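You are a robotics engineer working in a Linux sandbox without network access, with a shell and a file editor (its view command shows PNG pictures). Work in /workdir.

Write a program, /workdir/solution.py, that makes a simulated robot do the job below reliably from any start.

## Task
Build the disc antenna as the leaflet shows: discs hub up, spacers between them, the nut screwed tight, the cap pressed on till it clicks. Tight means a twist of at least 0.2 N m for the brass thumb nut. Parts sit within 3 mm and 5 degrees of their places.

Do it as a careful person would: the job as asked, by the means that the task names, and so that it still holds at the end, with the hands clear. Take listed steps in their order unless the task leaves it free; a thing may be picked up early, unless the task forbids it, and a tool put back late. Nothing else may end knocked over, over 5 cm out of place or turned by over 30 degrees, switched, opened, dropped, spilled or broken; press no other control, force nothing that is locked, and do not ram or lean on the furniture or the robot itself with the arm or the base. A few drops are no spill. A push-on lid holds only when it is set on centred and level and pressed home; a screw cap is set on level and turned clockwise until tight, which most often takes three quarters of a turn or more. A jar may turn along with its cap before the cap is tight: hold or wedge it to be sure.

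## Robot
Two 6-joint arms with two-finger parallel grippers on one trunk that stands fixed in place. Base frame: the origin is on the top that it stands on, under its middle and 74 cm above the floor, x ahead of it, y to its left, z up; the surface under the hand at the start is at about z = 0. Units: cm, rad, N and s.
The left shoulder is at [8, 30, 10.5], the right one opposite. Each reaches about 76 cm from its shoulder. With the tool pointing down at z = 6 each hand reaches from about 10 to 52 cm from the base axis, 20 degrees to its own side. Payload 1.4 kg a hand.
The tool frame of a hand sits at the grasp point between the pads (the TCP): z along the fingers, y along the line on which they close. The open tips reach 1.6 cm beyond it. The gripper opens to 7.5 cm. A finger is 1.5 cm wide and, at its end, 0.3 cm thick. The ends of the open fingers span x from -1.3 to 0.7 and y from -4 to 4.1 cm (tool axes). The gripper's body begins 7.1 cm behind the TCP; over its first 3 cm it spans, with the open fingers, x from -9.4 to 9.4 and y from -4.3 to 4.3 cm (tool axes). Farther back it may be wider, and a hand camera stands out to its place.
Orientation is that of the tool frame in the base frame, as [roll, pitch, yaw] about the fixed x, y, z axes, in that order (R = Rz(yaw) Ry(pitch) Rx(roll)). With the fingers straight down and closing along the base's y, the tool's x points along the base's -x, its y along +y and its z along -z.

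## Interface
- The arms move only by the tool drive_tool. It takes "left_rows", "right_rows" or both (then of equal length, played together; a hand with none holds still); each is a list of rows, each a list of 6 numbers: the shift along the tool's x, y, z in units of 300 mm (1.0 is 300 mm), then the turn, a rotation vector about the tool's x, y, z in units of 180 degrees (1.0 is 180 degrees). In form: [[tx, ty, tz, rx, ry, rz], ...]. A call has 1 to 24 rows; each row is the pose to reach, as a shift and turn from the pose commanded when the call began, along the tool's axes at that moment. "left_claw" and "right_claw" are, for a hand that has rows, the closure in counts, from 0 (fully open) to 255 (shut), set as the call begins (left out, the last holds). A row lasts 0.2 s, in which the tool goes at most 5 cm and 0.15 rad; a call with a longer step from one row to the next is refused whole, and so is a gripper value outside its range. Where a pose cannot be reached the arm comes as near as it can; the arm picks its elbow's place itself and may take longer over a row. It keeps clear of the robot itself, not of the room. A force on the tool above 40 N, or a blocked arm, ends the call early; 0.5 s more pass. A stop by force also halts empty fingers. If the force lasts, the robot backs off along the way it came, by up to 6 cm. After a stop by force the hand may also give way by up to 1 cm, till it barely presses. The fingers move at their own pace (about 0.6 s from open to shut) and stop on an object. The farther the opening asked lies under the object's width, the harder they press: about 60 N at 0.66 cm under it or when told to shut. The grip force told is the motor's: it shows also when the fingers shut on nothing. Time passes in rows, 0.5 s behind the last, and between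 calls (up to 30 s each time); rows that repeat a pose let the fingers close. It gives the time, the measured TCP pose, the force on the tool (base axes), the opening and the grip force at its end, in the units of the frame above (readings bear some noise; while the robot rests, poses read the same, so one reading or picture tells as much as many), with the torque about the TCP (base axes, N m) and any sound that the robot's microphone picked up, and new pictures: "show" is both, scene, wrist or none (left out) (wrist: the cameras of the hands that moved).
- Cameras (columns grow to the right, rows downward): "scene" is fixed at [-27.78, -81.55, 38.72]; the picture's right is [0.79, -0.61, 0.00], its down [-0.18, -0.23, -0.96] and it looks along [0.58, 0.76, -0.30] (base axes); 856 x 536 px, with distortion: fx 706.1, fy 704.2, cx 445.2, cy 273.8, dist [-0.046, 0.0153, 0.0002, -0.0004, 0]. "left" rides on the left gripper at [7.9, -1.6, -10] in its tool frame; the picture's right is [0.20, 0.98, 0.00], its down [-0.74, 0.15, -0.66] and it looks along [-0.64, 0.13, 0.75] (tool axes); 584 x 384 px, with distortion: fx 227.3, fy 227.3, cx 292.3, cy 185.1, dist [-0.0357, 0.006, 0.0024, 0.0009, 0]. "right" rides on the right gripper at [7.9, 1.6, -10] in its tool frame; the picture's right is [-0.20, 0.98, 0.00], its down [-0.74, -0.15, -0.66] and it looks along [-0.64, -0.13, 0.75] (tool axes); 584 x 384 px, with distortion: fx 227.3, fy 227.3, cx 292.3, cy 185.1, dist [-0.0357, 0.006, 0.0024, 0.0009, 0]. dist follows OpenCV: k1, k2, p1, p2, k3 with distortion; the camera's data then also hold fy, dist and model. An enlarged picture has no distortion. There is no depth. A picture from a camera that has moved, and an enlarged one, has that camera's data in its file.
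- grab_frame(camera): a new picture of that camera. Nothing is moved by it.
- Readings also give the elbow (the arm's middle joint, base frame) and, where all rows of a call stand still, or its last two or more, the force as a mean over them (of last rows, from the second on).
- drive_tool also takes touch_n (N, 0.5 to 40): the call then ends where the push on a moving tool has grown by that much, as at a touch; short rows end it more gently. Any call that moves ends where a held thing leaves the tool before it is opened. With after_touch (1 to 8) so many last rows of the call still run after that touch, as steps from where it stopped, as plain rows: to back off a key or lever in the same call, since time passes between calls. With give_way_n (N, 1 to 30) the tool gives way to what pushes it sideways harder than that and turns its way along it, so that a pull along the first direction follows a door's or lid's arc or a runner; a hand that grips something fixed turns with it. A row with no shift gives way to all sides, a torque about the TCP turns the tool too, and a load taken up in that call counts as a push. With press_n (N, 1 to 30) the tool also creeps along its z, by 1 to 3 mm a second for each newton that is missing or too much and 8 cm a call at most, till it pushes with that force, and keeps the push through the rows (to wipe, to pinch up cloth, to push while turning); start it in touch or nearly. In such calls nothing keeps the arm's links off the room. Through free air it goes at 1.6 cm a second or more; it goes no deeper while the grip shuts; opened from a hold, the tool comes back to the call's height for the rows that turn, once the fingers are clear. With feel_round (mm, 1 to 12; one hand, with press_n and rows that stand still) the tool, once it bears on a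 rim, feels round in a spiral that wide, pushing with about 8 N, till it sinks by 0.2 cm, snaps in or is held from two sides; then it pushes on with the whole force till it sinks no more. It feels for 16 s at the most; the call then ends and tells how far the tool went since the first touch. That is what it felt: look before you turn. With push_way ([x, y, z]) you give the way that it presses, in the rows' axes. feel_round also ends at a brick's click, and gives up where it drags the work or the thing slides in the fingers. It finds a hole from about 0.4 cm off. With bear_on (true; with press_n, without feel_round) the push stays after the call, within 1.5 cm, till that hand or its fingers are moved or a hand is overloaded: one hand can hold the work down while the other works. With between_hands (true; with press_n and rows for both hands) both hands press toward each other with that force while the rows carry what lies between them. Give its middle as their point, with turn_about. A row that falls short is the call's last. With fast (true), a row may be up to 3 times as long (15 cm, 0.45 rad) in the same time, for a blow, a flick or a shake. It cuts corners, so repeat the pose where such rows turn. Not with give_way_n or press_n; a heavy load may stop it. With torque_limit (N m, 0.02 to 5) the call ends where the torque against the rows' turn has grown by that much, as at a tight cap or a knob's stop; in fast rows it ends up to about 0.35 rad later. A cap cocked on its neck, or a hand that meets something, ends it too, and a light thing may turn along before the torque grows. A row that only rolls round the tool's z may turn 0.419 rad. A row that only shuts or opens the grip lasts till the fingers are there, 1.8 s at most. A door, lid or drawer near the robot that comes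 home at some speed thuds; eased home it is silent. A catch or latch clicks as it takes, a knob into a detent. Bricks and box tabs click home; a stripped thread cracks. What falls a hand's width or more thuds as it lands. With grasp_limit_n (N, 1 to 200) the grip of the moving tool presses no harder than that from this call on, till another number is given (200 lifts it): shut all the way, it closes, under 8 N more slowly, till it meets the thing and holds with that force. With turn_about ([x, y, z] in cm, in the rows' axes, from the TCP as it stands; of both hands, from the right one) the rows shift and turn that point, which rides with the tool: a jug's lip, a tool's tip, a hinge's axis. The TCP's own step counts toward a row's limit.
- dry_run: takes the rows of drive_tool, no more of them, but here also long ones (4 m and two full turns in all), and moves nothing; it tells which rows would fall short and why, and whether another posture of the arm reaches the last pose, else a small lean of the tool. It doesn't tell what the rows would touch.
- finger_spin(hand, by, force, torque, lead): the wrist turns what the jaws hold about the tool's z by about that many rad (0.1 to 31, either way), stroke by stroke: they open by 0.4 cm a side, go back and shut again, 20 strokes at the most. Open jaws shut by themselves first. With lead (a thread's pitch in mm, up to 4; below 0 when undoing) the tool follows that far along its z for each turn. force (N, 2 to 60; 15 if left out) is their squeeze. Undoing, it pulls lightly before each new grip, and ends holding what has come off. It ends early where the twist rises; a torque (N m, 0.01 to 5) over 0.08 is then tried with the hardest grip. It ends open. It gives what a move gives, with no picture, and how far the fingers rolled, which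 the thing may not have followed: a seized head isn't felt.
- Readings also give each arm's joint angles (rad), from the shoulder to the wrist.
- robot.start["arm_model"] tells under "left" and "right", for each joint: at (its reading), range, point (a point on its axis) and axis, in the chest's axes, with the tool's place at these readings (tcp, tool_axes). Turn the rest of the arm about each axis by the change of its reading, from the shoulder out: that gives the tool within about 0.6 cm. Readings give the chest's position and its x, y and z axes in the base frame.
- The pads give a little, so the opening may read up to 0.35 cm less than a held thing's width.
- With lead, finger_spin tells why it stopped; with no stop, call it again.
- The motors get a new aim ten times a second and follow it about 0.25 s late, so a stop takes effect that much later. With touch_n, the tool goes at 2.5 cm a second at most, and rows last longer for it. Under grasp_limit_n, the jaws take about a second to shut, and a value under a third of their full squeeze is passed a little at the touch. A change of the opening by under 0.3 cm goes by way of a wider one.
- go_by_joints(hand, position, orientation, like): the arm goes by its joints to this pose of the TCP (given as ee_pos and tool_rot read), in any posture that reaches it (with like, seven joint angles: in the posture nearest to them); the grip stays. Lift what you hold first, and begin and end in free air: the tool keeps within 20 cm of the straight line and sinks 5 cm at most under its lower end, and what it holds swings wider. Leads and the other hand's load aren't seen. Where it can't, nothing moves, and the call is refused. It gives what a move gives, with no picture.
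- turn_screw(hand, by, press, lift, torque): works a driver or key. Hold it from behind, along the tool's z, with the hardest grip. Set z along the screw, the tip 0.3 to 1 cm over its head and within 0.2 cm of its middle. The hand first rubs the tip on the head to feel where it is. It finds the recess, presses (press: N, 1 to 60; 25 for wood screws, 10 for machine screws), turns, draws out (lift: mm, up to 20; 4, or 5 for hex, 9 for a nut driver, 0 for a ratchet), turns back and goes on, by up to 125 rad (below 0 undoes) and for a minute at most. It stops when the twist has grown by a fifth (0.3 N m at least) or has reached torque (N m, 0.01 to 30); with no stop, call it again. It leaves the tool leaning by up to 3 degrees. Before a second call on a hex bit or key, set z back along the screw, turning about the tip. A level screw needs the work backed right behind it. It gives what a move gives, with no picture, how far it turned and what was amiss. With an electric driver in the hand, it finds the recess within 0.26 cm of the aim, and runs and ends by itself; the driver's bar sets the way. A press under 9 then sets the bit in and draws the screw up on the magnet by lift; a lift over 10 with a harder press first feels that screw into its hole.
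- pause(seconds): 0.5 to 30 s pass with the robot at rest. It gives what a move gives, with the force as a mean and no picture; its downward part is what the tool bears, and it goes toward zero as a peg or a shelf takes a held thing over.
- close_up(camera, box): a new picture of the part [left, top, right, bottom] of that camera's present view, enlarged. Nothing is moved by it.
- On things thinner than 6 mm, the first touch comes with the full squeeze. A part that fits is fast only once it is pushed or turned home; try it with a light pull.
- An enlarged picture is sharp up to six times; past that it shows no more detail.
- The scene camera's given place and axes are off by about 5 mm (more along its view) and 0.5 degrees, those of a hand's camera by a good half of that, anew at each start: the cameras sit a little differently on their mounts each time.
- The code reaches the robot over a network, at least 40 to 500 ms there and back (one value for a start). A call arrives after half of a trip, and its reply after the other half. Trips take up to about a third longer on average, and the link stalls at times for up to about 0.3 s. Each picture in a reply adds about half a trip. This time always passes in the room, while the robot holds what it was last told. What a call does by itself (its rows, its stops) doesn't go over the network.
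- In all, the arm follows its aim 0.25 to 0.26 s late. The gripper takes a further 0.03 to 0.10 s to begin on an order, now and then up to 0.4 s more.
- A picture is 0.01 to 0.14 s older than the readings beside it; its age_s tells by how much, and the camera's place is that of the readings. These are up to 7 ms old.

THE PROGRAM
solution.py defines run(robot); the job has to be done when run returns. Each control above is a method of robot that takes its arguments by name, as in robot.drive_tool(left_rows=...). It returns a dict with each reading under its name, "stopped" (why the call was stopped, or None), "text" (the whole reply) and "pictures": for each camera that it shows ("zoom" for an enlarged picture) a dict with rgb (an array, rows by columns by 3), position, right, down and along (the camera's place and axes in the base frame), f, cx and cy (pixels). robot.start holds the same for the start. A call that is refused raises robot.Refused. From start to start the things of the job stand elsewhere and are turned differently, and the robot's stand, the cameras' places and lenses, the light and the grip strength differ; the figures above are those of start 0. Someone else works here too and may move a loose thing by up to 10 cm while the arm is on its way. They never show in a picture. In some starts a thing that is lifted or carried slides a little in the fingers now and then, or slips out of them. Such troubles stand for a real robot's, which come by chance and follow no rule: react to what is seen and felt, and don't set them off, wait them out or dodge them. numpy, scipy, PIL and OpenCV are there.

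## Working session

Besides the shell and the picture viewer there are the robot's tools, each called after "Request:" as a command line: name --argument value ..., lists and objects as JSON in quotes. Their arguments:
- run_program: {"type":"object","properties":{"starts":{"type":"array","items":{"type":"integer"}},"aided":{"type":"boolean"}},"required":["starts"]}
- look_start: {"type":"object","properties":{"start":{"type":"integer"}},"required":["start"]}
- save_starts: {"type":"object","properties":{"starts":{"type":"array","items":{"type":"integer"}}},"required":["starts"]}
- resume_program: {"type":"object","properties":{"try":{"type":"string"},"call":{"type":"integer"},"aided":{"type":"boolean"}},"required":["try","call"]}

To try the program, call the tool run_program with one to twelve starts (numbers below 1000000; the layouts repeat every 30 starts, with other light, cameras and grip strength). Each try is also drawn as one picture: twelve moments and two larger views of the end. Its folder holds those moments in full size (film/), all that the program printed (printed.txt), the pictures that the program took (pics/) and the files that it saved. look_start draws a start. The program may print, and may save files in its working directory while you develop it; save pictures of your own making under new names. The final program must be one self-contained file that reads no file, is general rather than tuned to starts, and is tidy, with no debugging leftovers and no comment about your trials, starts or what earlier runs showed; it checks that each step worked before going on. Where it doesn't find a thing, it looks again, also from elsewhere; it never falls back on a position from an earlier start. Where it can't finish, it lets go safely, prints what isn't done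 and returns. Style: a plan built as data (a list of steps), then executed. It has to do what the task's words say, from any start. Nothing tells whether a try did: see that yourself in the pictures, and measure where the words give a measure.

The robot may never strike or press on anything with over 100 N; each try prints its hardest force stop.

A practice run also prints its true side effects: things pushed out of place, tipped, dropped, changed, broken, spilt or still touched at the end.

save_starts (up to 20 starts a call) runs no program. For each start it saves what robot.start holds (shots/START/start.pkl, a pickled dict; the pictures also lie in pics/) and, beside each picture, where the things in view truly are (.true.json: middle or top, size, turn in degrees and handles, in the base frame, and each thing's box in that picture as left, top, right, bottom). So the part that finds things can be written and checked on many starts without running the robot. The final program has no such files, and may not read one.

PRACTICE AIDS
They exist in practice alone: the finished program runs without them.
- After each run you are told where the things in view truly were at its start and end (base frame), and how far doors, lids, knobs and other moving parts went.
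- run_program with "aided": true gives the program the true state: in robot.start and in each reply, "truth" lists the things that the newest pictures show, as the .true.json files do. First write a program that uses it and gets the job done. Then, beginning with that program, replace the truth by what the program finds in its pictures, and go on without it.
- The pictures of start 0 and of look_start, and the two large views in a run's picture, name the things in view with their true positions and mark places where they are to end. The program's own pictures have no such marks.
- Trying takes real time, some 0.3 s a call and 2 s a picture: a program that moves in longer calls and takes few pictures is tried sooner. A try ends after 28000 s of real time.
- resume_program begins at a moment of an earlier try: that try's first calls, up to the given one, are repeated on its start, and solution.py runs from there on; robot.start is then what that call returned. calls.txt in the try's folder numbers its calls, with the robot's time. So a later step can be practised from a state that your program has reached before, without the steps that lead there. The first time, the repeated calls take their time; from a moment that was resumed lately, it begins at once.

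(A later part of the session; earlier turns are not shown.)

```bash
cd /workdir && sed -n 1,330p src/d_job.py
```

```text
# ---------------------------------------------------------------- the bench

class Bench:
    """What stands where, how the hands get round it, and how they look at it."""

    LOOKOUTS = [(22, 30, 0.0), (34, 30, 0.0), (25, 30, -0.9), (24, 38, 0.6), (33, 24, -0.5), (33, 39, 0.4),
                (22, 30, -1.4)]
    PARKED = (22, 38, 0.5)

    def __init__(self, robot):
        self.arms = {side: Arm(robot, side) for side in ("left", "right")}
        self.stack = []
        self.foot_known = False
        self.rod_known = set()

    def other(self, arm):
        return self.arms["left" if arm.side == "right" else "right"]

    def seat(self):
        """The height of the top of what is on the rod."""
        return self.stack[-1][1] + self.stack[-1][0].solid.height if self.stack else COLLAR_TOP

    def antenna(self, arm):
        """The antenna as far as it is built, as posts."""
        posts = [(7.0, FOOT_TOP), (0.4, ROD_TOP)]
        posts += [(max(cone[:2]), level + cone[3]) for kind, level in self.stack for cone in kind.solid.cones]
        return [(*arm.rod[:2], radius, top) for radius, top in posts] if self.foot_known else []

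    # -------- getting round

    def room_at(self, arm, joints, width, posts):
        """How much room an arm has from the robot itself and from some posts."""
        hand, forearm = arm.balls(joints, width)
        whole, other = np.vstack([hand, forearm]), self.other(arm)
        bases = [(*each.root[:2], 6.0, 14.0) for each in (arm, other)]
        return min(room_beside(hand, bases), room_beside(whole, [(0, 0, 3.5, 80), *posts]),
                   room_between(whole, np.vstack(other.balls(other.joints, other.width))))

    def room(self, arm, pose, width, posts=()):
        """The room at a pose; negative where the arm can't be there."""
        joints, reached = arm.joints_for(pose, spare=0.04)
        return self.room_at(arm, joints, width, posts) if reached else -9.0

    def risen(self, arm, pose):
        """A pose above another, in which the whole hand is higher than the rod."""
        bearing = arm.bearing(pose[:3, 3])
        out = np.clip(norm((pose[:3, 3] - arm.root)[:2]), 25, 38)
        return pose_of(arm.root + heading(bearing) * out + UP * 24.5, leaning(bearing, 35 * DEG))

    def go(self, arm, *poses, opening=None):
        """Go a long way, over the top or round by the outside if the antenna is in between."""
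        here, goal, posts = arm.pose, poses[0], self.antenna(arm)
        up, down, outside = self.risen(arm, here), self.risen(arm, goal), self.lookout(arm, self.PARKED)
        best = (-99.0, None)
        for via in ([], [up], [down], [up, down], [outside], [up, outside], [outside, down]):
            path = arm.route(*via, *poses)
            rooms = [self.room_at(arm, joints, max(arm.width, opening or 0), posts) for joints in [arm.joints] + path]
            best = max(best, (min(rooms) - min(rooms[0], rooms[-1], 3.0), path), key=lambda pair: pair[0])
            if best[0] > -0.5:
                break
        if via: note('  go via', len(via), 'room %.1f' % best[0])  # DEBUG
        arm.require(arm.drive(best[1], True, opening=opening))

    def lookout(self, arm, place):
        x, y, azimuth = place
        return pose_of([x, y * arm.sign, 16.5], leaning(azimuth * arm.sign, 0.1))

    def park(self, arm):
        self.go(arm, self.lookout(arm, self.PARKED), opening=None if arm.load else 0.2)

    def withdraw(self, arm):
        """Rise clear of whatever the hand is at."""
        near = self.foot_known and norm((arm.pose[:3, 3] - arm.rod)[:2]) < 9 and arm.pose[2, 3] > 11
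        rise = (ROD_TOP + 3.0 if near else 8.0) - arm.pose[2, 3]
        if rise > 0:
            arm.move(shifted(arm.pose, UP * rise))

    # -------- looking

    def surveys(self, arm, order):
        """Whole pictures from one lookout after the other."""
        for index in order:
            pose = self.lookout(arm, self.LOOKOUTS[index])
            if self.room(arm, pose, 0, self.antenna(arm)) > 2.5:
                self.go(arm, pose, opening=None if arm.load else 0.2)
                yield arm.look()

    def inspect(self, arm, kind, base, spread):
        """Look closely at a part that should stand about here. Gives where it does and the pegs by it, or None."""
        view = arm.look_at(np.vstack(kind.solid.bodies(base, UP)), 0.3 + spread)
        fit = find_solid(view, kind.solid, base, UP, spread + 0.3, 5 * DEG)
        overlay('inspect', view, [(kind.solid, fit)])  # DEBUG
        note('inspect', kind.name, 'score %.2f' % fit.score, fit.base - base, np.cross(UP, fit.axis)[:2] / DEG)  # DEBUG
        learnt = fit.score > 0.57 and arm.learn(fit, kind.solid, base[2], kind.axis_sd)
        if not learnt:
            return None
        return learnt.base, pegs_beside(view, kind.solid, fit.base) if kind.solid.radius < 2 and spread > 1 else []

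    def find_part(self, arm, kind):
        """Where a part stands, the level of its floor, and the things round it as posts measured from it; or None."""
        for view in self.surveys(arm, range(len(self.LOOKOUTS))):
            view.block([Solid([(radius, radius, top - 1.2, top)]).bodies(np.array([x, y, 0]), UP)[0]
                        for x, y, radius, top in self.antenna(arm)[2:]])
            sightings = Map(view, 1.0).sightings()
            for doubt, _, guess in [s for s in sightings if s[1] is kind and s[2][1] * arm.sign > -3][:3]:
                note('sighting', doubt, guess)  # DEBUG
                seen = self.inspect(arm, kind, guess, 1.5)
                if seen:
                    return seen[0], guess[2], seen[1] + [
                        (*(place - guess)[:2], max(cone[:2]), place[2] - guess[2] + cone[3])
                        for doubt, other, place in sightings for cone in other.solid.cones
                        if doubt < 1.4 and norm(place - guess) > kind.solid.radius + 0.6]
        return None

    def check_held(self, arm, spread):
        """See how the part lies in the fingers."""
        kind, guess = arm.load, arm.held.carried(arm.pose)
        if arm.width < kind.width - 0.6:
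            raise Trouble(f"the fingers are shut to {arm.width} cm: the {kind.name} is not between them")
        for spread in (spread, 1.2):
            view = arm.look_at(np.vstack(kind.solid.bodies(guess.base, guess.axis)), spread)
            fit = find_solid(view, kind.solid, guess.base, guess.axis, spread, min(5, 3 * DEG / kind.axis_sd) * DEG)
            overlay('held', view, [(kind.solid, fit)])  # DEBUG
            new = fit.carried(inverse(view.tool))  # DEBUG
            note('held score %.2f' % fit.score, new.base, new.base - arm.held.base, np.cross(arm.held.axis, new.axis) / DEG, arm.width)  # DEBUG
            if fit.score > 0.55:
                before, arm.held = arm.held, fit.carried(inverse(view.tool))
                return norm(arm.held.base - before.base)
        raise Trouble(f"the {kind.name} is not seen upright in the fingers")

    def look_past_load(self, arm, points, margin):
        view = arm.look_at(points, margin)
        if arm.load:
            held = arm.held.carried(view.tool)
            view.block(arm.load.solid.bodies(held.base, held.axis), 6)
        return view

    def see_thread(self, arm, spread):
        """Find the rod's tip by the thread. Gives it with the rod's direction, or None."""
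        tip = arm.rod
        view = self.look_past_load(arm, [tip, tip - 3 * UP], 0.2 + 0.7 * spread)
        if self.stack:
            kind, level = self.stack[-1]
            view.block(kind.solid.bodies(at_level(tip, level), UP)[-1:], 0)
        fit = find_rod(view, tip, UP, spread)
        overlay('rod', view, [(ROD_END, fit or Fit(tip, UP))])  # DEBUG
        frame = spin(UP * arm.bearing(tip))  # DEBUG
        note('rod', fit and ('score %.1f' % fit.score, (fit.base - tip) @ frame, np.cross(UP, fit.axis) @ frame / DEG))  # DEBUG
        return fit and arm.learn(fit, ROD_END, ROD_TOP, on_rod=True)

    def see_on_rod(self, arm, kind, level, spread):
        """Find a part that should sit on the rod at this level. Gives the rod's tip and direction, or None."""
        guess = at_level(arm.rod, level)
        view = self.look_past_load(arm, np.vstack(kind.solid.bodies(guess, UP)), 0.2 + 0.7 * spread)
        fit = find_solid(view, kind.solid, guess, UP, spread, 2 * DEG)
        overlay('onrod', view, [(kind.solid, fit)])  # DEBUG
        frame = spin(UP * arm.bearing(guess))  # DEBUG
        note('on rod', kind.name, 'score %.2f' % fit.score, (fit.base - guess) @ frame, np.cross(UP, fit.axis) @ frame / DEG)  # DEBUG
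        fit = fit.score > 0.5 and arm.learn(fit, kind.solid, level, kind.axis_sd, on_rod=True, level_sd=0.05)
        return Fit(fit.base + fit.axis * (ROD_TOP - level), fit.axis) if fit else None

    def see_tip(self, arm, spread):
        """Find the rod's tip by the thread or, once that is partly covered, by the topmost part."""
        if self.seat() < ROD_TOP - 3.5:
            return self.see_thread(arm, spread)
        return self.see_on_rod(arm, *self.stack[-1], spread)

    def see_shaft(self, arm, rod):
        """Set the rod right sideways by what shows of it under the held part."""
        length = min(ROD_TOP - self.seat() - 0.4, 3.0 + 1.3 * max(arm.load.solid.radius - 1, 0))
        shaft = Solid([(0.297, 0.297, -length, -0.35)], rims=False)
        view = self.look_past_load(arm, [rod.base - UP * length, rod.base - UP * max(length - 4, 0)], 0.3)
        side = nodding(view, rod.base, rod.axis)[3:]
        fit = max((fit_solid(view, shaft, rod.base + side * off, rod.axis, 0.1, 0.2 * DEG, 8)
                   for off in np.arange(-3, 4) * 0.12), key=lambda f: f.score)
        overlay('shaft', view, [(shaft, fit)])  # DEBUG
        note('shaft score %.2f' % fit.score, (fit.base - rod.base) @ side)  # DEBUG
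        return Fit(rod.base + side * ((fit.base - rod.base) @ side), rod.axis) if fit.score > 0.65 else rod

    def see_nut(self, arm, level):
        """Find the nut on the rod. Gives where it is and how far it stands above the part under it, or None."""
        kind, under = next(pair for pair in self.stack[::-1] if pair[0] is not NUT)
        guess = at_level(arm.rod, level)
        view = arm.look_at(np.vstack(NUT.solid.bodies(guess, UP) + kind.solid.bodies(at_level(guess, under), UP)), 0.5)
        nut = find_solid(view, NUT.solid, guess, UP, 0.9, 2 * DEG)
        view.block(NUT.solid.bodies(nut.base, nut.axis), 4)
        below = max((fit_solid(view, kind.solid, nut.base - nut.axis * (kind.solid.height + gap), nut.axis,
                               0.15, 0.5 * DEG, 8) for gap in np.arange(0, 0.9, 0.2)), key=lambda f: f.score)
        gap = (nut.base - below.base) @ nut.axis - kind.solid.height
        overlay('nut', view, [(NUT.solid, nut), (kind.solid, below)])  # DEBUG
        note('nut %.2f disc %.2f gap %.2f' % (nut.score, below.score, gap), nut.base - guess)  # DEBUG
        fit = min(nut.score, below.score) > 0.55 and arm.learn(
            nut, NUT.solid, under + kind.solid.height + gap, NUT.axis_sd, on_rod=True, level_sd=0.1)
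        return (fit.base, gap) if fit else None

    # -------- finding the antenna

    def find_foot(self, arm):
        best = (0.5, None)
        for each in (arm, self.other(arm)):
            for view in self.surveys(each, (2, 0, 1, 6)):
                best = max(best, Map(view, FOOT_TOP - 0.3).foot(), key=lambda pair: pair[0])
                note('foot', best)  # DEBUG
                if best[0] > 0.75:
                    break
            self.park(each)
            if best[0] > 0.75:
                break
        if best[1] is None:
            raise Trouble("the antenna's foot is not in sight")
        for each in self.arms.values():
            each.expect_rod(best[1])
        self.foot_known = True

    def lose_rod(self):
        self.foot_known, self.rod_known = False, set()
        raise Trouble("the rod is not seen where it was")

    def lean_at_rod(self, arm):
        for lean in np.arange(32, 58, 2) * DEG:
            if arm.joints_for(pose_of(arm.rod + UP * 3.5, leaning(arm.bearing(arm.rod), lean)), spare=0.03)[1]:
                return lean
        raise Trouble(f"the {arm.side} arm does not reach the rod")

    def aside(self, arm, pose, distance):
        """A pose swung about the arm's base, toward the arm's own side."""
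        return turn_about(arm.root, spin(UP * arm.sign * distance / norm((arm.rod - arm.root)[:2]))) @ pose

    def over_rod(self, arm):
        azimuth = arm.bearing(arm.rod)
        return pose_of(arm.rod + UP * 3.5 - heading(azimuth), leaning(azimuth, self.lean_at_rod(arm)))

    def meet_rod(self, arm):
        """Find the rod, unless this hand knows it: from the side, from straight behind and from low down."""
        if not self.foot_known:
            self.find_foot(self.other(arm) if arm.load else arm)
        if arm.side in self.rod_known:
            return
        wide = 7 + (arm.load.solid.radius if arm.load else 0)
        self.go(arm, self.risen(arm, arm.pose))
        for side in (wide, wide + 4):
            self.go(arm, self.aside(arm, self.over_rod(arm), side))
            if self.see_tip(arm, 3.5):
                break
        else:
            self.lose_rod()
        seen = 0
        for side, height in ((0, 0), (wide, 0), (wide, -6)):
            if side or not arm.load:
                arm.require(arm.move(self.aside(arm, shifted(self.over_rod(arm), UP * height), side)))
                seen += self.see_tip(arm, 0.8) is not None
        arm.require(arm.move(self.aside(arm, self.over_rod(arm), wide + 1)))
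        if not seen:
            self.lose_rod()
        self.rod_known.add(arm.side)


# ---------------------------------------------------------------- the job

def gripping(kind, base, azimuth, lean):
    """The pose in which the fingers take an upright part."""
    axes = leaning(azimuth, lean)
    return pose_of(base + UP * kind.grip_level - 0.15 * heading(azimuth) - axes @ PAD_CORNER, axes)


def descend(arm, goal, heights, **limits):
    """Come down on a pose in stages. Tells whether nothing stopped the arm."""
    return all(arm.move(shifted(goal, UP * height), **limits) for height in heights)


class Job(Bench):
    """The steps. Each can be taken up again after a trouble."""

    SEARCH = [(0, 0), (0.18, 0), (-0.18, 0), (0, 0.18), (0, -0.18), (0.36, 0), (-0.36, 0)]
    TIGHT, TWIST_WANTED = 0.2, 0.33

    def __init__(self, robot):
        super().__init__(robot)
        self.attempt = 0
        self.brought_by = None

    # -------- getting ready

    def learn_hand(self, arm, kind):
        if self.attempt:
            self.go(arm, self.lookout(arm, self.LOOKOUTS[self.attempt]), opening=7.5 - 0.8 * self.attempt)
        if not arm.find_own_fingers():
            raise Trouble(f"the {arm.side} camera does not make out its fingers")
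        seen = 0
        for view in self.surveys(arm, range(len(self.LOOKOUTS))):
            before = arm.pose
            for _, kind, base in sorted(Map(view, 1.0).sightings()[:6], key=lambda s: s[1].axis_sd)[:3]:
                guess = at_level(carry(arm.pose @ inverse(before), base), base[2])
                seen += self.inspect(arm, kind, guess, 1.5) is not None
            if seen >= 2:
                return self.park(arm)
        raise Trouble(f"the {arm.side} camera makes out no parts")

    def learn_rod(self, arm, kind):
        self.meet_rod(arm)
        self.park(arm)

    # -------- picking up

    def way_in(self, arm, kind, base, lean, around):
        """How awkward it is to take a part from each azimuth."""
        radial, posts, opening = arm.bearing(base), self.antenna(arm), kind.width + 1.2
        around = np.reshape(around, (-1, 4)) + [base[0], base[1], 0, base[2]]
        liked = (0, 50, -50, 85, -85)[self.attempt % 5]
        costs = {}
        for degrees in range(-100, 101, 10):
            pose = gripping(kind, base, radial + degrees * DEG, lean)
            joints = arm.joints_for(pose)[0]
            hand = np.vstack([arm.balls(joints, width)[0] for width in (kind.width, opening)])
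            lacks = [2.0 - min(self.room(arm, shifted(pose, UP * height), opening, posts) for height in (0, 6)),
                     1.5 * (1.0 - room_beside(hand, around)), (np.abs(hand[:, 1]) + hand[:, 3]).max() - BENCH_HALF]
            costs[degrees] = (np.maximum(lacks, 0) ** 2).sum() + abs(degrees - liked) / 200
        return costs

    def pick_up(self, arm, kind, base, floor, around):
        def look_again(spread):
            seen = self.inspect(arm, kind, at_level(base, floor), spread)
            if not seen:
                raise Trouble(f"the {kind.name} is no longer seen where it was")
            return seen

        lean, opening, degrees = self.lean_at_rod(arm), kind.width + 1.2, None
        for _ in range(3):
```

```bash
cd /workdir && sed -n 330,660p src/d_job.py; cat dev/hook.py; cat dev/show.py
```

```text
        for _ in range(3):
            costs = self.way_in(arm, kind, base, lean, around)
            if degrees is not None and costs[degrees] < min(costs.values()) + 0.3:
                break
            degrees = min(costs, key=costs.get)
            note('azimuth', degrees, costs[degrees], 'lean', lean / DEG, np.array([p[:2] for p in around if p[2] < 0.3]).round(1).tolist())  # DEBUG
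            azimuth = arm.bearing(base) + degrees * DEG
            self.go(arm, shifted(gripping(kind, base, azimuth, lean), UP * 6), opening=opening)
            base, pegs = look_again(1.5)
            around = around + pegs
        above = kind.solid.height - kind.grip_level + 0.7
        arm.require(descend(arm, gripping(kind, base, azimuth, lean), [above + 1, above]))
        base, _ = look_again(0.4)
        goal = gripping(kind, base, azimuth, lean)
        arm.require(descend(arm, goal, [0.9, 0.4, 0]))
        note('down', gap_between(goal, arm.pose) * [1, 1, 1, 57, 57, 57])  # DEBUG
        if arm.pose[2, 3] > goal[2, 3] + 0.25:
            raise Trouble(f"the fingers do not get down beside the {kind.name}")
        held = Fit(base, UP).carried(inverse(arm.pose))
        shut = arm.grip(0)
        note('gripped', arm.width, arm.reply[arm.side + '_grasp_force'])  # DEBUG
        if not shut or not -0.45 < arm.width - kind.width < 0.1:
            raise Trouble(f"the fingers do not shut on the {kind.name}: they stand {arm.width} cm apart")
        arm.load, arm.held, arm.taken_from = kind, held, goal
        arm.require(arm.move(shifted(goal, UP * 1.5), step=0.5, free=False) and arm.move(shifted(goal, UP * 5)))
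        self.check_held(arm, 0.4)

    def fetch(self, arm, kind):
        """Get a part into this hand or, if it doesn't find one, into the other. Gives that hand."""
        hands = (arm, self.other(arm))
        for hand in hands:
            if hand.load is kind:
                return hand
        for hand in hands:
            found = self.find_part(hand, kind)
            if found:
                self.pick_up(hand, kind, *found)
                return hand
            self.park(hand)
        raise Trouble(f"no {kind.name} is in sight")

    def put_back(self, arm):
        """Set what a hand holds down where it came from."""
        self.go(arm, shifted(arm.taken_from, UP * 6))
        descend(arm, arm.taken_from, [2.0, 1.0, 0.4, 0.05], touch_n=15)
        self.release(arm)
        self.withdraw(arm)

    def release(self, arm):
        arm.grip(arm.load.width + 1.1)
        arm.load = arm.held = None

    # -------- threading

    def on_rod(self, arm, rod):
        """The pose in which the held part's underside is on the rod's tip, and in line with it."""
        axes = leaning(arm.bearing(arm.rod), np.arctan2(-arm.held.axis[0], -arm.held.axis[2]))
        axes = swing(axes @ arm.held.axis, rod.axis) @ axes
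        return pose_of(rod.base - axes @ arm.held.base, axes)

    def line_up(self, arm):
        """Bring the held part to just over the rod's tip. Gives the rod as last seen."""
        def beside(height):
            return self.aside(arm, shifted(self.on_rod(arm, Fit(arm.rod, UP)), UP * height), 6.7)

        self.meet_rod(arm)
        arm.allow_creep(0.1)
        self.go(arm, self.risen(arm, arm.pose), beside(1.6))
        self.check_held(arm, 0.4)
        if not self.see_tip(arm, 1.0):
            self.lose_rod()
        if self.seat() < ROD_TOP - 3.5:
            arm.require(arm.move(beside(-4.5)))
            self.see_tip(arm, 0.5)
            arm.require(arm.move(beside(1.8)))
        rod = Fit(arm.rod, UP)
        self.brought_by = arm
        arm.require(descend(arm, self.on_rod(arm, rod), [1.8, 1.3]))
        if arm.load.solid.radius < 3:
            rod = self.see_tip(arm, 0.5) or rod
        arm.require(descend(arm, self.on_rod(arm, rod), [0.9, 0.55, 0.25]))
        self.check_held(arm, 0.3)
        if arm.load.solid.radius < 2:
            rod = self.see_tip(arm, 0.3) or rod
        return rod if self.seat() > ROD_TOP - 2 else self.see_shaft(arm, rod)

    def start_on_rod(self, arm):
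        """Get the rod's tip into the held part, feeling round for it if need be. Gives the pose at the tip."""
        rod, turn = self.line_up(arm), spin(UP * arm.bearing(arm.rod))
        for index, offset in enumerate(self.SEARCH):
            goal = shifted(self.on_rod(arm, rod), turn @ [*offset, 0])
            arm.require(descend(arm, goal, [1.0, 0.6, 0.25] if index else [0.15]))
            descend(arm, goal, [-0.1, -0.4, -0.7], free=False, touch_n=20)
            note('enter', offset, (gap_between(goal, arm.pose).reshape(2, 3) @ turn).ravel() * [1, 1, 1, 57, 57, 57], arm.reply[arm.side + '_force'] @ turn)  # DEBUG
            if arm.pose[2, 3] < goal[2, 3] - 0.4 and self.check_held(arm, 0.3) < 0.2:
                return goal
            note('MISSED')  # DEBUG
            arm.require(arm.move(shifted(arm.pose, UP * 1.2)))
            self.check_held(arm, 0.4)
        raise Trouble(f"the {arm.load.name} does not go over the rod's tip")

    def lower(self, arm, goal, depth):
        """Slide the held part so far down the rod."""
        descend(arm, goal, np.linspace(-0.7, -depth, int(depth / 1.5) + 2)[1:], free=False, touch_n=20)
        note('lowered', depth, goal[2, 3] - arm.pose[2, 3], arm.reply[arm.side + '_force'])  # DEBUG
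        if goal[2, 3] - arm.pose[2, 3] < depth - 0.6 or arm.width < arm.load.width - 0.6:
            raise Trouble(f"the {arm.load.name} does not slide down the rod with the hand")

    def back_off(self, arm):
        """Take the open fingers back from the rod."""
        back = -heading(np.arctan2(arm.pose[1, 2], arm.pose[0, 2]))
        away = shifted(arm.pose, UP + back)
        arm.require(arm.move(away, shifted(away, UP * 1.5 + back * 4)))

    def is_seated(self, arm, kind, level):
        """Whether a part sits on the rod at this level, as seen from where the hand is or from two other places."""
        arm.allow_creep(0.1)
        for side in (None, 6, 11):
            if side:
                self.go(arm, self.aside(arm, shifted(self.over_rod(arm), -UP * (side - 6)), side))
            if self.see_on_rod(arm, kind, level, 0.8):
                self.stack.append((kind, level))
                return True
        return False

    def slid_on(self, kind, level):
        """Whether a part that left the fingers over the rod has found its place."""
        arm, self.brought_by = self.brought_by, None
        if not arm or arm.load or not self.foot_known:
            return False
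        seated = self.is_seated(arm, kind, level)
        self.park(arm)
        return seated

    def put_on(self, arm, kind):
        level = self.seat() + (0.5 if kind is NUT else 0)
        if self.slid_on(kind, level):
            return
        arm = self.fetch(arm, kind)
        self.lower(arm, self.start_on_rod(arm), min(ROD_TOP - level - (0 if kind is NUT else 0.15), 6.5))
        self.release(arm)
        self.back_off(arm)
        if not self.is_seated(arm, kind, level):
            raise Trouble(f"the {kind.name} is not seen in its place on the rod")
        self.park(arm)

    # -------- the nut

    def at_nut(self, base, azimuth, lean):
        return shifted(gripping(NUT, base, azimuth, lean), -0.15 * UP - 0.2 * heading(azimuth))

    def widest_stroke(self, arm):
        """The azimuths through which a hand can turn the nut, clockwise, and the lean for it."""
        base, best = at_level(arm.rod, self.stack[-1][1]), ([], 0.0)
        for lean in np.array([34, 40, 46]) * DEG:
            azimuths = arm.bearing(base) + np.arange(9, -10, -1) * 5 * DEG
            free, count = ndimage.label([self.room(arm, self.at_nut(base, a, lean), 3.8) > 1.5 for a in azimuths])
            runs = [azimuths[free == label] for label in range(1, count + 1)]
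            best = max([best] + [(run, lean) for run in runs], key=lambda pair: len(pair[0]))
        return best

    def tighten(self, arm, kind):
        arm = max((arm, self.other(arm)), key=lambda each: len(self.widest_stroke(each)[0]) + 3 * (each is arm))
        self.meet_rod(arm)
        azimuths, lean = self.widest_stroke(arm)
        note('stroke', arm.side, len(azimuths), lean / DEG)  # DEBUG
        if len(azimuths) < 5:
            raise Trouble("neither hand has room to turn the nut")
        pieces = np.array_split(azimuths[1:], 4)
        level, now = self.stack[-1][1], len(azimuths) // 2
        base = at_level(arm.rod, level)
        above = shifted(self.at_nut(base, azimuths[now], lean), UP * 3.0)
        self.go(arm, self.risen(arm, arm.pose), self.aside(arm, above, 5), above, opening=3.8)
        arm.allow_creep(0.2)
        if not self.see_nut(arm, level):
            self.lose_rod()
        base = at_level(arm.rod, level)
        arm.require(descend(arm, self.at_nut(base, azimuths[now], lean), [1.5, 0]))
        idle, most, closed = [], 0.0, 0
        for _ in range(int(3600 * DEG / (azimuths[0] - azimuths[-1]))):
            arm.require(arm.move(*[self.at_nut(base, a, lean) for a in azimuths[now::-1]]))
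            arm.allow_creep(0.15)
            base, gap = self.see_nut(arm, level) or self.see_nut(arm, level) or self.lose_rod()
            level = self.stack[-2][1] + self.stack[-2][0].solid.height + max(gap, 0)
            self.stack[-1] = (NUT, level)
            arm.require(arm.move(self.at_nut(base, azimuths[0], lean)))
            arm.grip(0)
            twists, now = [], 0
            for piece in pieces:
                if arm.width < NUT.width - 0.5 or most >= self.TWIST_WANTED:
                    break
                free = arm.move(*[self.at_nut(base - UP * 0.03, a, lean) for a in piece], free=False, torque_limit=0.6)
                twists.append(arm.twist(base))
                now = int(np.abs(np.sin(azimuths - np.arctan2(arm.pose[1, 2], arm.pose[0, 2]))).argmin())
                if gap < 0.08:
                    most = max(most, twists[-1] - (np.median(idle, 0)[len(twists) - 1] if idle else 0.15))
                if not free:
                    break
            note('twists', np.array(twists), 'most %.2f' % most, 'width', arm.width)  # DEBUG
            arm.grip(3.8)
            if gap > 0.08 and len(twists) == len(pieces):
                idle.append(twists)
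            closed += (gap < 0.04) * (azimuths[0] - azimuths[now])
            if most >= self.TWIST_WANTED or closed > 600 * DEG:
                break
        arm.require(arm.move(*[self.at_nut(base, a, lean) for a in np.linspace(azimuths[now], azimuths.mean(), 10)]))
        self.back_off(arm)
        self.park(arm)
        if most < self.TIGHT + 0.05:
            raise Trouble(f"the nut stands {gap:.2f} cm over the disc and took a twist of {most:.2f} N m at most")

    # -------- the cap

    def press_home(self, arm, goal, depths):
        """Push down bit by bit. Tells whether it clicked."""
        for depth in depths:
            free = arm.move(shifted(goal, -UP * depth), free=False)
            note('press', depth, goal[2, 3] - arm.pose[2, 3], arm.reply[arm.side + '_force'], arm.width)  # DEBUG
            if any(sound in str(arm.reply.get("heard")) for sound in ("snap", "click")):
                return True
            if not free:
                break
        return False

    def press_on(self, arm, kind):
        level = ROD_TOP - 1.0
        arm = self.fetch(arm, kind)
        goal = self.start_on_rod(arm)
        clicked = self.press_home(arm, goal, np.arange(1.0, 3.5, 0.3))
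        arm.move(shifted(arm.pose, UP * 0.05), free=False)
        self.release(arm)
        self.back_off(arm)
        if not self.is_seated(arm, kind, level):
            raise Trouble(f"the {kind.name} is not seen in its place on the rod")
        self.park(arm)
        if not clicked:
            raise Trouble(f"the {kind.name} has not clicked")

    # -------- after a trouble

    def regroup(self):
        """Get both hands clear, and take stock of what they still hold."""
        for arm in self.arms.values():
            if arm.load and arm.width < arm.load.width - 0.6:
                arm.load = arm.held = None
            if not arm.load and arm.width > 0.6:
                arm.grip(min(arm.width + 1.0, 7.5))
            self.withdraw(arm)
        for arm in self.arms.values():
            self.park(arm)
        for arm in self.arms.values():
            if arm.load and not self.is_held(arm):
                self.put_back(arm)
                self.park(arm)

    def is_held(self, arm):
        try:
            self.check_held(arm, 0.6)
        except Trouble:
            return False
        return True

    def let_go(self):
        for arm in self.arms.values():
            if arm.load:
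                self.put_back(arm)
                self.park(arm)


# ---------------------------------------------------------------- the plan

ATTEMPTS = 6
PLAN = [
    ("learn the left hand's errors", Job.learn_hand, "left", None),
    ("learn the right hand's errors", Job.learn_hand, "right", None),
    ("find the rod with the left hand", Job.learn_rod, "left", None),
    ("find the rod with the right hand", Job.learn_rod, "right", None),
    ("put on the large silver disc", Job.put_on, "left", LARGE_DISC),
    ("put on the first white spacer", Job.put_on, "right", WHITE_SPACER),
    ("put on the copper disc", Job.put_on, "left", COPPER_DISC),
    ("put on the second white spacer", Job.put_on, "right", WHITE_SPACER),
    ("put on the gold disc", Job.put_on, "left", GOLD_DISC),
    ("put on the first black spacer", Job.put_on, "right", BLACK_SPACER),
    ("put on the first small silver disc", Job.put_on, "left", SMALL_DISC),
    ("put on the second black spacer", Job.put_on, "right", BLACK_SPACER),
    ("put on the second small silver disc", Job.put_on, "left", SMALL_DISC),
    ("put on the third black spacer", Job.put_on, "right", BLACK_SPACER),
    ("put on the third small silver disc", Job.put_on, "right", SMALL_DISC),
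    ("put on the nut", Job.put_on, "right", NUT),
    ("screw the nut tight", Job.tighten, "right", NUT),
    ("press on the cap till it clicks", Job.press_on, "right", CAP),
]


def carry_out(job, step, troubles):
    """Do a step, trying anew after each trouble. Tells whether it is done."""
    text, action, side, kind = step
    job.brought_by = None
    for job.attempt in range(ATTEMPTS):
        try:
            if job.attempt:
                job.regroup()
            action(job, job.arms[side], kind)
            return True
        except troubles as trouble:
            print(f"{text}: {trouble}")
    return False


def run(robot):
    job, troubles = Job(robot), (Trouble, robot.Refused)
    for index, step in enumerate(PLAN):
        if not carry_out(job, step, troubles):
            try:
                job.regroup()
                job.let_go()
            except troubles as trouble:
                print(f"while letting go: {trouble}")
            print("Not done: " + "; ".join(text for text, *_ in PLAN[index:]) + ".")
            return
    print("The antenna is built.")

# ======== development only ========
import pickle, time, os
np.set_printoptions(precision=2, suppress=True, linewidth=220)
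LOG = []; NOTES = open('notes.txt', 'w'); SPY = None
def note(*a):
    print('#%d' % SPY.n, *[('%.2f' % x if isinstance(x, (float, np.floating)) else x) for x in a], file=NOTES, flush=True)
_print = print
def print(*a, **k):
    if 'file' not in k: _print('#%d' % SPY.n, *a, file=NOTES, flush=True); _print('#%d' % SPY.n, *[str(x)[:150] for x in a])
    else: _print(*a, **k)
class Spy:
    def __init__(s, robot): s.robot = robot; s.start = robot.start; s.Refused = robot.Refused; s.n = 0
    def __getattr__(s, name):
        f = getattr(s.robot, name)
        def call(**kw):
            r = f(**kw); s.n += 1
            for p in (r.get('pictures') or {}).values(): p['call'] = s.n
            LOG.append(dict(n=s.n, name=name, kw=kw, r={k: v for k, v in r.items() if k != 'pictures'}))
            extra = [l for l in r['text'].split('\n') if name in ('drive_tool', 'pause') and not l.startswith(('t:', 'left_', 'right_', 'chest', 'left joints', 'right joints', 'stops so far'))]
            extra = [l.split(';')[0][:150].replace('hand out of reach, approached as far as the arm can', 'OOR') for l in extra]
            if extra: note('!!', extra)
            return r
        return call
def save(): pickle.dump(LOG, open('log.pkl', 'wb'))
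def overlay(name, v, items):
    im = v.picture['rgb'][..., ::-1].copy()
    for solid, fit in items:
        P = solid.edges(fit.base, fit.axis, v.eye, 8 / v.scale(fit.base))[0]
        px = v.project(P); ok = v.clear(px)
        for (x, y), o in zip(px, ok):
            if abs(x) < 1e4 and abs(y) < 1e4: cv2.circle(im, (int(x * 16), int(y * 16)), 12, (255, 0, 255) if o else (0, 255, 255), -1, cv2.LINE_AA, 4)
    pic = dict(v.picture); pic['rgb'] = cv2.imencode('.png', pic['rgb'])[1]
    pickle.dump(dict(picture=pic, eye=v.eye, axes=v.axes, blocked=np.packbits(v.blocked > 0), tool=v.tool, fits=[(f.base, f.axis, f.score) for _, f in items]), open('o%04d_%s.pkl' % (v.picture.get('call', 0), name), 'wb'))
    cv2.imwrite('o%04d_%s.jpg' % (v.picture.get('call', 0), name), im)
def freeze(v):
    if isinstance(v, Fit): return ('Fit', v.__dict__)
    if isinstance(v, Kind): return ('Kind', KINDS.index(v))
    if isinstance(v, Arm): return ('Arm', v.side)
    if isinstance(v, (list, tuple)): return (type(v).__name__, [freeze(x) for x in v])
    return ('', v)
def thaw(t, J):
    k, v = t
    return Fit(**v) if k == 'Fit' else KINDS[v] if k == 'Kind' else J.arms[v] if k == 'Arm' else [thaw(x, J) for x in v] if k == 'list' else tuple(thaw(x, J) for x in v) if k == 'tuple' else v
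def checkpoint(J, index):
    for a in J.arms.values(): a.lens = {k: (v if k != 'rgb' else np.zeros_like(v)) for k, v in a.lens.items()}
    st = dict(n=SPY.n, index=index, start={k: v for k, v in SPY.start.items() if k != 'pictures'}, job={k: freeze(v) for k, v in J.__dict__.items() if k != 'arms'},
              arms={s: {k: freeze(v) for k, v in a.__dict__.items() if k not in ('robot', 'chain')} for s, a in J.arms.items()})
    import gzip; pickle.dump(st, gzip.open('cp%04d.gz' % SPY.n, 'wb'))
def restore(robot, path):
    import gzip; st = pickle.load(gzip.open(path, 'rb')); robot.start = dict(st['start'], pictures={s: st['arms'][s]['lens'][1] for s in st['arms']}); robot.n = st['n']
    J = Job(robot); J.__dict__.update({k: thaw(v, J) for k, v in st['job'].items()})
    for s, a in J.arms.items(): a.__dict__.update({k: thaw(v, J) for k, v in st['arms'][s].items()})
    return J, st['index']
_run, _carry_out, _regroup = run, carry_out, Job.regroup
def carry_out(job, step, troubles):
    job.index = [p[0] for p in PLAN].index(step[0])
    note('=====', step[0], 'real %.0f' % (time.time() - T0), 'cpu %.0f' % time.process_time()); checkpoint(job, job.index)
    return _carry_out(job, step, troubles)
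def regroup(self): checkpoint(self, self.index); _regroup(self)
Job.regroup = regroup
RESUME = None
def run(robot):
    global SPY, T0, Job
    SPY = Spy(robot); T0 = time.time()
    try:
        if 'main' in globals(): return main(SPY)
        if RESUME:
            J, index = restore(SPY, RESUME); keep = J.brought_by
            if J.attempt or keep or any(a.load for a in J.arms.values()):
                J.attempt += 1
            for step in PLAN[index:]:
                if not carry_out(J, step, (Trouble, robot.Refused)): print('FAILED', step[0]); return
            print('built')
        else: _run(SPY)
    finally: save()
import pickle,sys,numpy as np
np.set_printoptions(precision=2,suppress=True,linewidth=220)
L=pickle.load(open(sys.argv[1]+'/log.pkl','rb')); a,b=map(int,sys.argv[2:4])
for e in L:
    if a<=e['n']<=b and e['name']=='drive_tool':
        s='left' if 'left_rows' in e['kw'] else 'right'; r=e['r']
        print(e['n'],s[0],len(e['kw'][s+'_rows']),e['kw'].get(s+'_claw'),r[s+'_ee_pos'],'q',np.array(r[s+'_joint angles'])[[0,1,3,4,5,6]],'F',r[s+'_force'],'T',r[s+'_wrist_torque'],'w',r[s+'_width'],(r['stopped'] or '')[:40])
```

```bash
cd /workdir; ls runs | tail -20; grep -n "MISSED\|enter" runs/031_start{32,33,39,48,46}/notes.txt | cut -c1-170 | sed 's/runs.031_start//; s/.notes.txt//' | grep -B1 -A1 MISSED | grep -v MISSED | head -120
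```

```text
020_start10
020_start12
020_start5
021_start9
022_start9
023_start9
024_start9
025_start9
026_start9
027_start9
028_start9
029_start3
030_start32
030_start37
031_start32
031_start33
031_start37
031_start39
031_start46
031_start48
33:361:#563 enter (0, 0) [ 0.03 -0.04 -0.13 -0.19 -1.02  0.17] [-0.19 -0.12 11.9 ]
33:364:#571 enter (0.18, 0) [ 0.03 -0.09 -0.16 -0.17 -0.88 -0.19] [-0.59  0.37  7.8 ]
33:367:#579 enter (-0.18, 0) [-0.05  0.02 -0.19 -0.04 -0.97  0.1 ] [ 0.12 -0.19 12.7 ]
33:370:#587 enter (0, 0.18) [-0.03  0.03 -0.16 -0.08 -0.66 -0.02] [ 2.06 -0.11  9.9 ]
33:373:#595 enter (0, -0.18) [ 0.01 -0.04 -0.79  0.11  0.07 -0.27] [5.6  0.28 3.6 ]
33:377:#604 enter (0.36, 0) [ 0.06 -0.05 -0.11 -0.07 -1.06  0.  ] [-2.83 -0.    8.4 ]
33:380:#612 enter (-0.36, 0) [ 0.02  0.02 -0.15 -0.09 -0.79 -0.02] [0.96 0.22 9.8 ]
33:394:#633 enter (0, 0) [-0.07  0.   -0.71  0.11  0.14 -0.52] [6.25 0.59 4.1 ]
--
48:165:#251 enter (0, 0) [ 0.43  0.05 -0.1  -0.09 -1.88  0.11] [-2.99 -0.75 11.9 ]
48:168:#259 enter (0.18, 0) [ 0.43  0.05 -0.07  0.15 -2.18  0.12] [-2.95  0.42 12.2 ]
48:171:#267 enter (-0.18, 0) [ 0.19  0.   -0.2   0.08 -1.61  0.07] [-5.13  1.18 10.1 ]
48:174:#275 enter (0, 0.18) [ 0.36  0.06 -0.1  -0.04 -2.04  0.16] [-2.47 -1.6  12.4 ]
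48:177:#283 enter (0, -0.18) [ 0.45  0.11 -0.08  0.46 -1.85  0.17] [-2.16  0.53 13.1 ]
48:180:#291 enter (0.36, 0) [ 0.5   0.05 -0.17  0.3  -2.13  0.12] [-2.64  0.4  13.2 ]
48:183:#299 enter (-0.36, 0) [ 0.34  0.04 -0.2   0.2  -1.59  0.17] [-3.96  0.07 13.2 ]
48:198:#324 enter (0, 0) [ 0.52  0.03 -0.06  0.11 -2.24 -0.01] [-3.39 -0.71 13.5 ]
48:201:#332 enter (0.18, 0) [ 0.61  0.09  0.03 -0.06 -2.52  0.26] [-1.44 -1.48 11.5 ]
48:204:#340 enter (-0.18, 0) [ 0.13 -0.04 -0.2   0.11 -1.35  0.07] [-4.6  1.7 15.6]
48:207:#348 enter (0, 0.18) [ 0.62  0.01  0.02  0.17 -2.5  -0.08] [-2.01  0.36 11.9 ]
48:210:#356 enter (0, -0.18) [ 0.52 -0.12 -0.    0.1  -2.47 -0.34] [-2.12  1.16 12.2 ]
48:213:#364 enter (0.36, 0) [ 0.47  0.07 -0.12  0.1  -2.14  0.03] [-2.87 -2.1  12.3 ]
48:216:#372 enter (-0.36, 0) [ 0.02 -0.13 -0.59 -0.23 -0.22 -0.09] [2.45 0.76 2.4 ]
--
48:271:#459 enter (0, 0) [ 0.39  0.06 -0.11  0.1  -1.54  0.25] [-2.58 -0.27 11.8 ]
48:274:#467 enter (0.18, 0) [ 0.34  0.1  -0.1   0.06 -1.64  0.3 ] [-2.35 -1.33 11.7 ]
48:277:#475 enter (-0.18, 0) [ 0.07 -0.16 -0.74 -0.13 -0.21 -0.52] [3.19 2.07 3.6 ]
--
46:141:#208 enter (0, 0) [ 0.46  0.   -0.08  0.03 -1.56  0.09] [6.19 1.01 8.6 ]
46:144:#216 enter (0.18, 0) [ 0.34  0.08 -0.11  0.04 -1.66  0.11] [6.59 0.43 9.1 ]
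46:147:#224 enter (-0.18, 0) [ 0.05  0.05 -0.65  0.32 -0.27 -0.11] [9.63 0.12 5.1 ]
--
46:264:#410 enter (0, 0) [ 0.33 -0.03 -0.08 -0.08 -1.32 -0.09] [ 6.71 -0.25  9.3 ]
46:267:#418 enter (0.18, 0) [ 0.23 -0.05 -0.06 -0.06 -1.17  0.01] [ 6.77 -0.61  9.2 ]
46:270:#426 enter (-0.18, 0) [-0.03  0.04 -0.7   0.13 -0.28  0.13] [11.34  0.82  5.6 ]
--
46:375:#594 enter (0, 0) [ 0.13 -0.16 -0.11 -0.01 -1.33 -0.16] [ 5.65 -0.15  9.6 ]
46:378:#602 enter (0.18, 0) [ 0.14 -0.01 -0.07 -0.07 -1.22 -0.03] [7.29 0.16 9.1 ]
46:381:#610 enter (-0.18, 0) [ 0.17 -0.13 -0.06 -0.03 -1.18 -0.16] [5.81 0.27 9.  ]
46:384:#618 enter (0, 0.18) [ 0.16  0.   -0.09  0.18 -1.15  0.06] [ 7.36 -0.05  8.3 ]
46:387:#626 enter (0, -0.18) [ 0.14 -0.11 -0.07 -0.32 -0.99 -0.18] [6.72 0.03 9.3 ]
46:390:#634 enter (0.36, 0) [ 0.24  0.01 -0.1   0.1  -1.2   0.14] [ 4.78 -1.26 11.  ]
46:393:#642 enter (-0.36, 0) [ 0.01  0.01 -0.74  0.33  0.02  0.2 ] [ 7.92 -0.07  3.  ]
```

```bash
cd /workdir && cat runs/031_start37/notes.txt | cut -c1-200 | head -90; ls runs/031_start37 | head -80
```

```text
#0 ===== learn the left hand's errors real 0 cpu 0
#5 inspect small silver disc score 0.84 [ 0.17  0.15 -0.33] [-0.16  3.72]
#5       learn [ 0.33  0.16 -3.72] chi 4.1
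#6 inspect gold disc score 0.88 [ 0.32  0.52 -0.05] [0.13 0.02]
#6       learn [ 0.05 -0.13 -0.02] chi 0.2
#7 inspect small silver disc score 0.86 [ 0.59  0.37 -0.02] [ 0.08 -0.33]
#7       learn [ 0.02 -0.08  0.33] chi 0.4
#8 ===== learn the right hand's errors real 7 cpu 1
#13 inspect small silver disc score 0.85 [ 0.55  0.31 -0.43] [-1.98 -2.27]
#13       learn [0.43 1.98 2.27] chi 3.8
#14 inspect black spacer score 0.91 [-0.29 -0.02  0.01] [0.05 0.09]
#14       learn [-0.01 -0.05 -0.09] chi 0.0
#15 inspect brass thumb nut score 0.86 [-0.33 -0.1   0.19] [ 0.33 -0.28]
#15       learn [-0.19 -0.33  0.28] chi 1.2
#16 ===== find the rod with the left hand real 15 cpu 2
#18 foot (0.9263320565223694, array([18.19, 12.69,  1.2 ]))
#22 rod ('score 16.0', array([-0.48,  1.34,  0.19]), array([-0.31, -0.01,  0.  ]))
#22       learn [-0.81 -1.16 -0.19  0.18 -0.25] chi 0.9
#24 rod ('score 18.1', array([0.13, 0.19, 0.04]), array([0.18, 0.03, 0.  ]))
#24       learn [-0.23 -0.02 -0.04 -0.13  0.13] chi 3.6
#26 rod ('score 18.2', array([ 0.11, -0.16, -0.05]), array([-0.26,  0.02,  0.  ]))
#26       learn [ 0.06  0.19  0.05  0.15 -0.22] chi 5.7
#28 rod ('score 18.2', array([-0.  , -0.13,  0.1 ]), array([ 0.85, -0.08,  0.  ]))
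#28       learn [ 0.08  0.07 -0.1  -0.48  0.71] chi 10.6
#30 ===== find the rod with the right hand real 35 cpu 4
#33 rod ('score 16.0', array([1.63, 1.51, 0.98]), array([-2.56, -0.81,  0.  ]))
#33       learn [ 0.94 -1.99 -0.98 -0.08  2.68] chi 9.8
#35 rod None
#37 rod None
#39 rod None
#40 find the rod with the right hand: the rod is not seen where it was
#44 foot (0.8836495876312256, array([21.19, 15.19,  1.2 ]))
#48 rod None
#50 rod None
#50 find the rod with the right hand: the rod is not seen where it was
#54 foot (0.87890625, array([21.19, 15.19,  1.2 ]))
#58 rod None
#60 rod None
#60 find the rod with the right hand: the rod is not seen where it was
#64 foot (0.8755720257759094, array([21.69, 15.19,  1.2 ]))
#68 rod None
#70 rod None
#70 find the rod with the right hand: the rod is not seen where it was
#74 foot (0.8843610882759094, array([21.19, 15.19,  1.2 ]))
#78 rod None
#80 rod None
#80 find the rod with the right hand: the rod is not seen where it was
#84 foot (0.8799107074737549, array([21.19, 15.19,  1.2 ]))
#88 rod None
#90 rod None
#90 find the rod with the right hand: the rod is not seen where it was
#92 Not done: find the rod with the right hand; put on the large silver disc; put on the first white spacer; put on the copper disc; put on the second white spacer; put on the gold disc; put on the fi
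calls.txt
cp0000.gz
cp0008.gz
cp0016.gz
cp0030.gz
cp0040.gz
cp0050.gz
cp0060.gz
cp0070.gz
cp0080.gz
cp0090.gz
film
film.png
log.pkl
notes.txt
o0005_inspect.jpg
o0005_inspect.pkl
o0006_inspect.jpg
o0006_inspect.pkl
o0007_inspect.jpg
o0007_inspect.pkl
o0013_inspect.jpg
o0013_inspect.pkl
o0014_inspect.jpg
o0014_inspect.pkl
o0015_inspect.jpg
o0015_inspect.pkl
o0022_rod.jpg
o0022_rod.pkl
o0024_rod.jpg
o0024_rod.pkl
o0026_rod.jpg
o0026_rod.pkl
o0028_rod.jpg
o0028_rod.pkl
o0033_rod.jpg
o0033_rod.pkl
o0035_rod.jpg
o0035_rod.pkl
o0037_rod.jpg
o0037_rod.pkl
o0039_rod.jpg
o0039_rod.pkl
o0048_rod.jpg
o0048_rod.pkl
o0050_rod.jpg
o0050_rod.pkl
o0058_rod.jpg
o0058_rod.pkl
o0060_rod.jpg
o0060_rod.pkl
o0068_rod.jpg
o0068_rod.pkl
o0070_rod.jpg
o0070_rod.pkl
o0078_rod.jpg
o0078_rod.pkl
o0080_rod.jpg
o0080_rod.pkl
o0088_rod.jpg
o0088_rod.pkl
o0090_rod.jpg
o0090_rod.pkl
pics
printed.txt
solution.py
```

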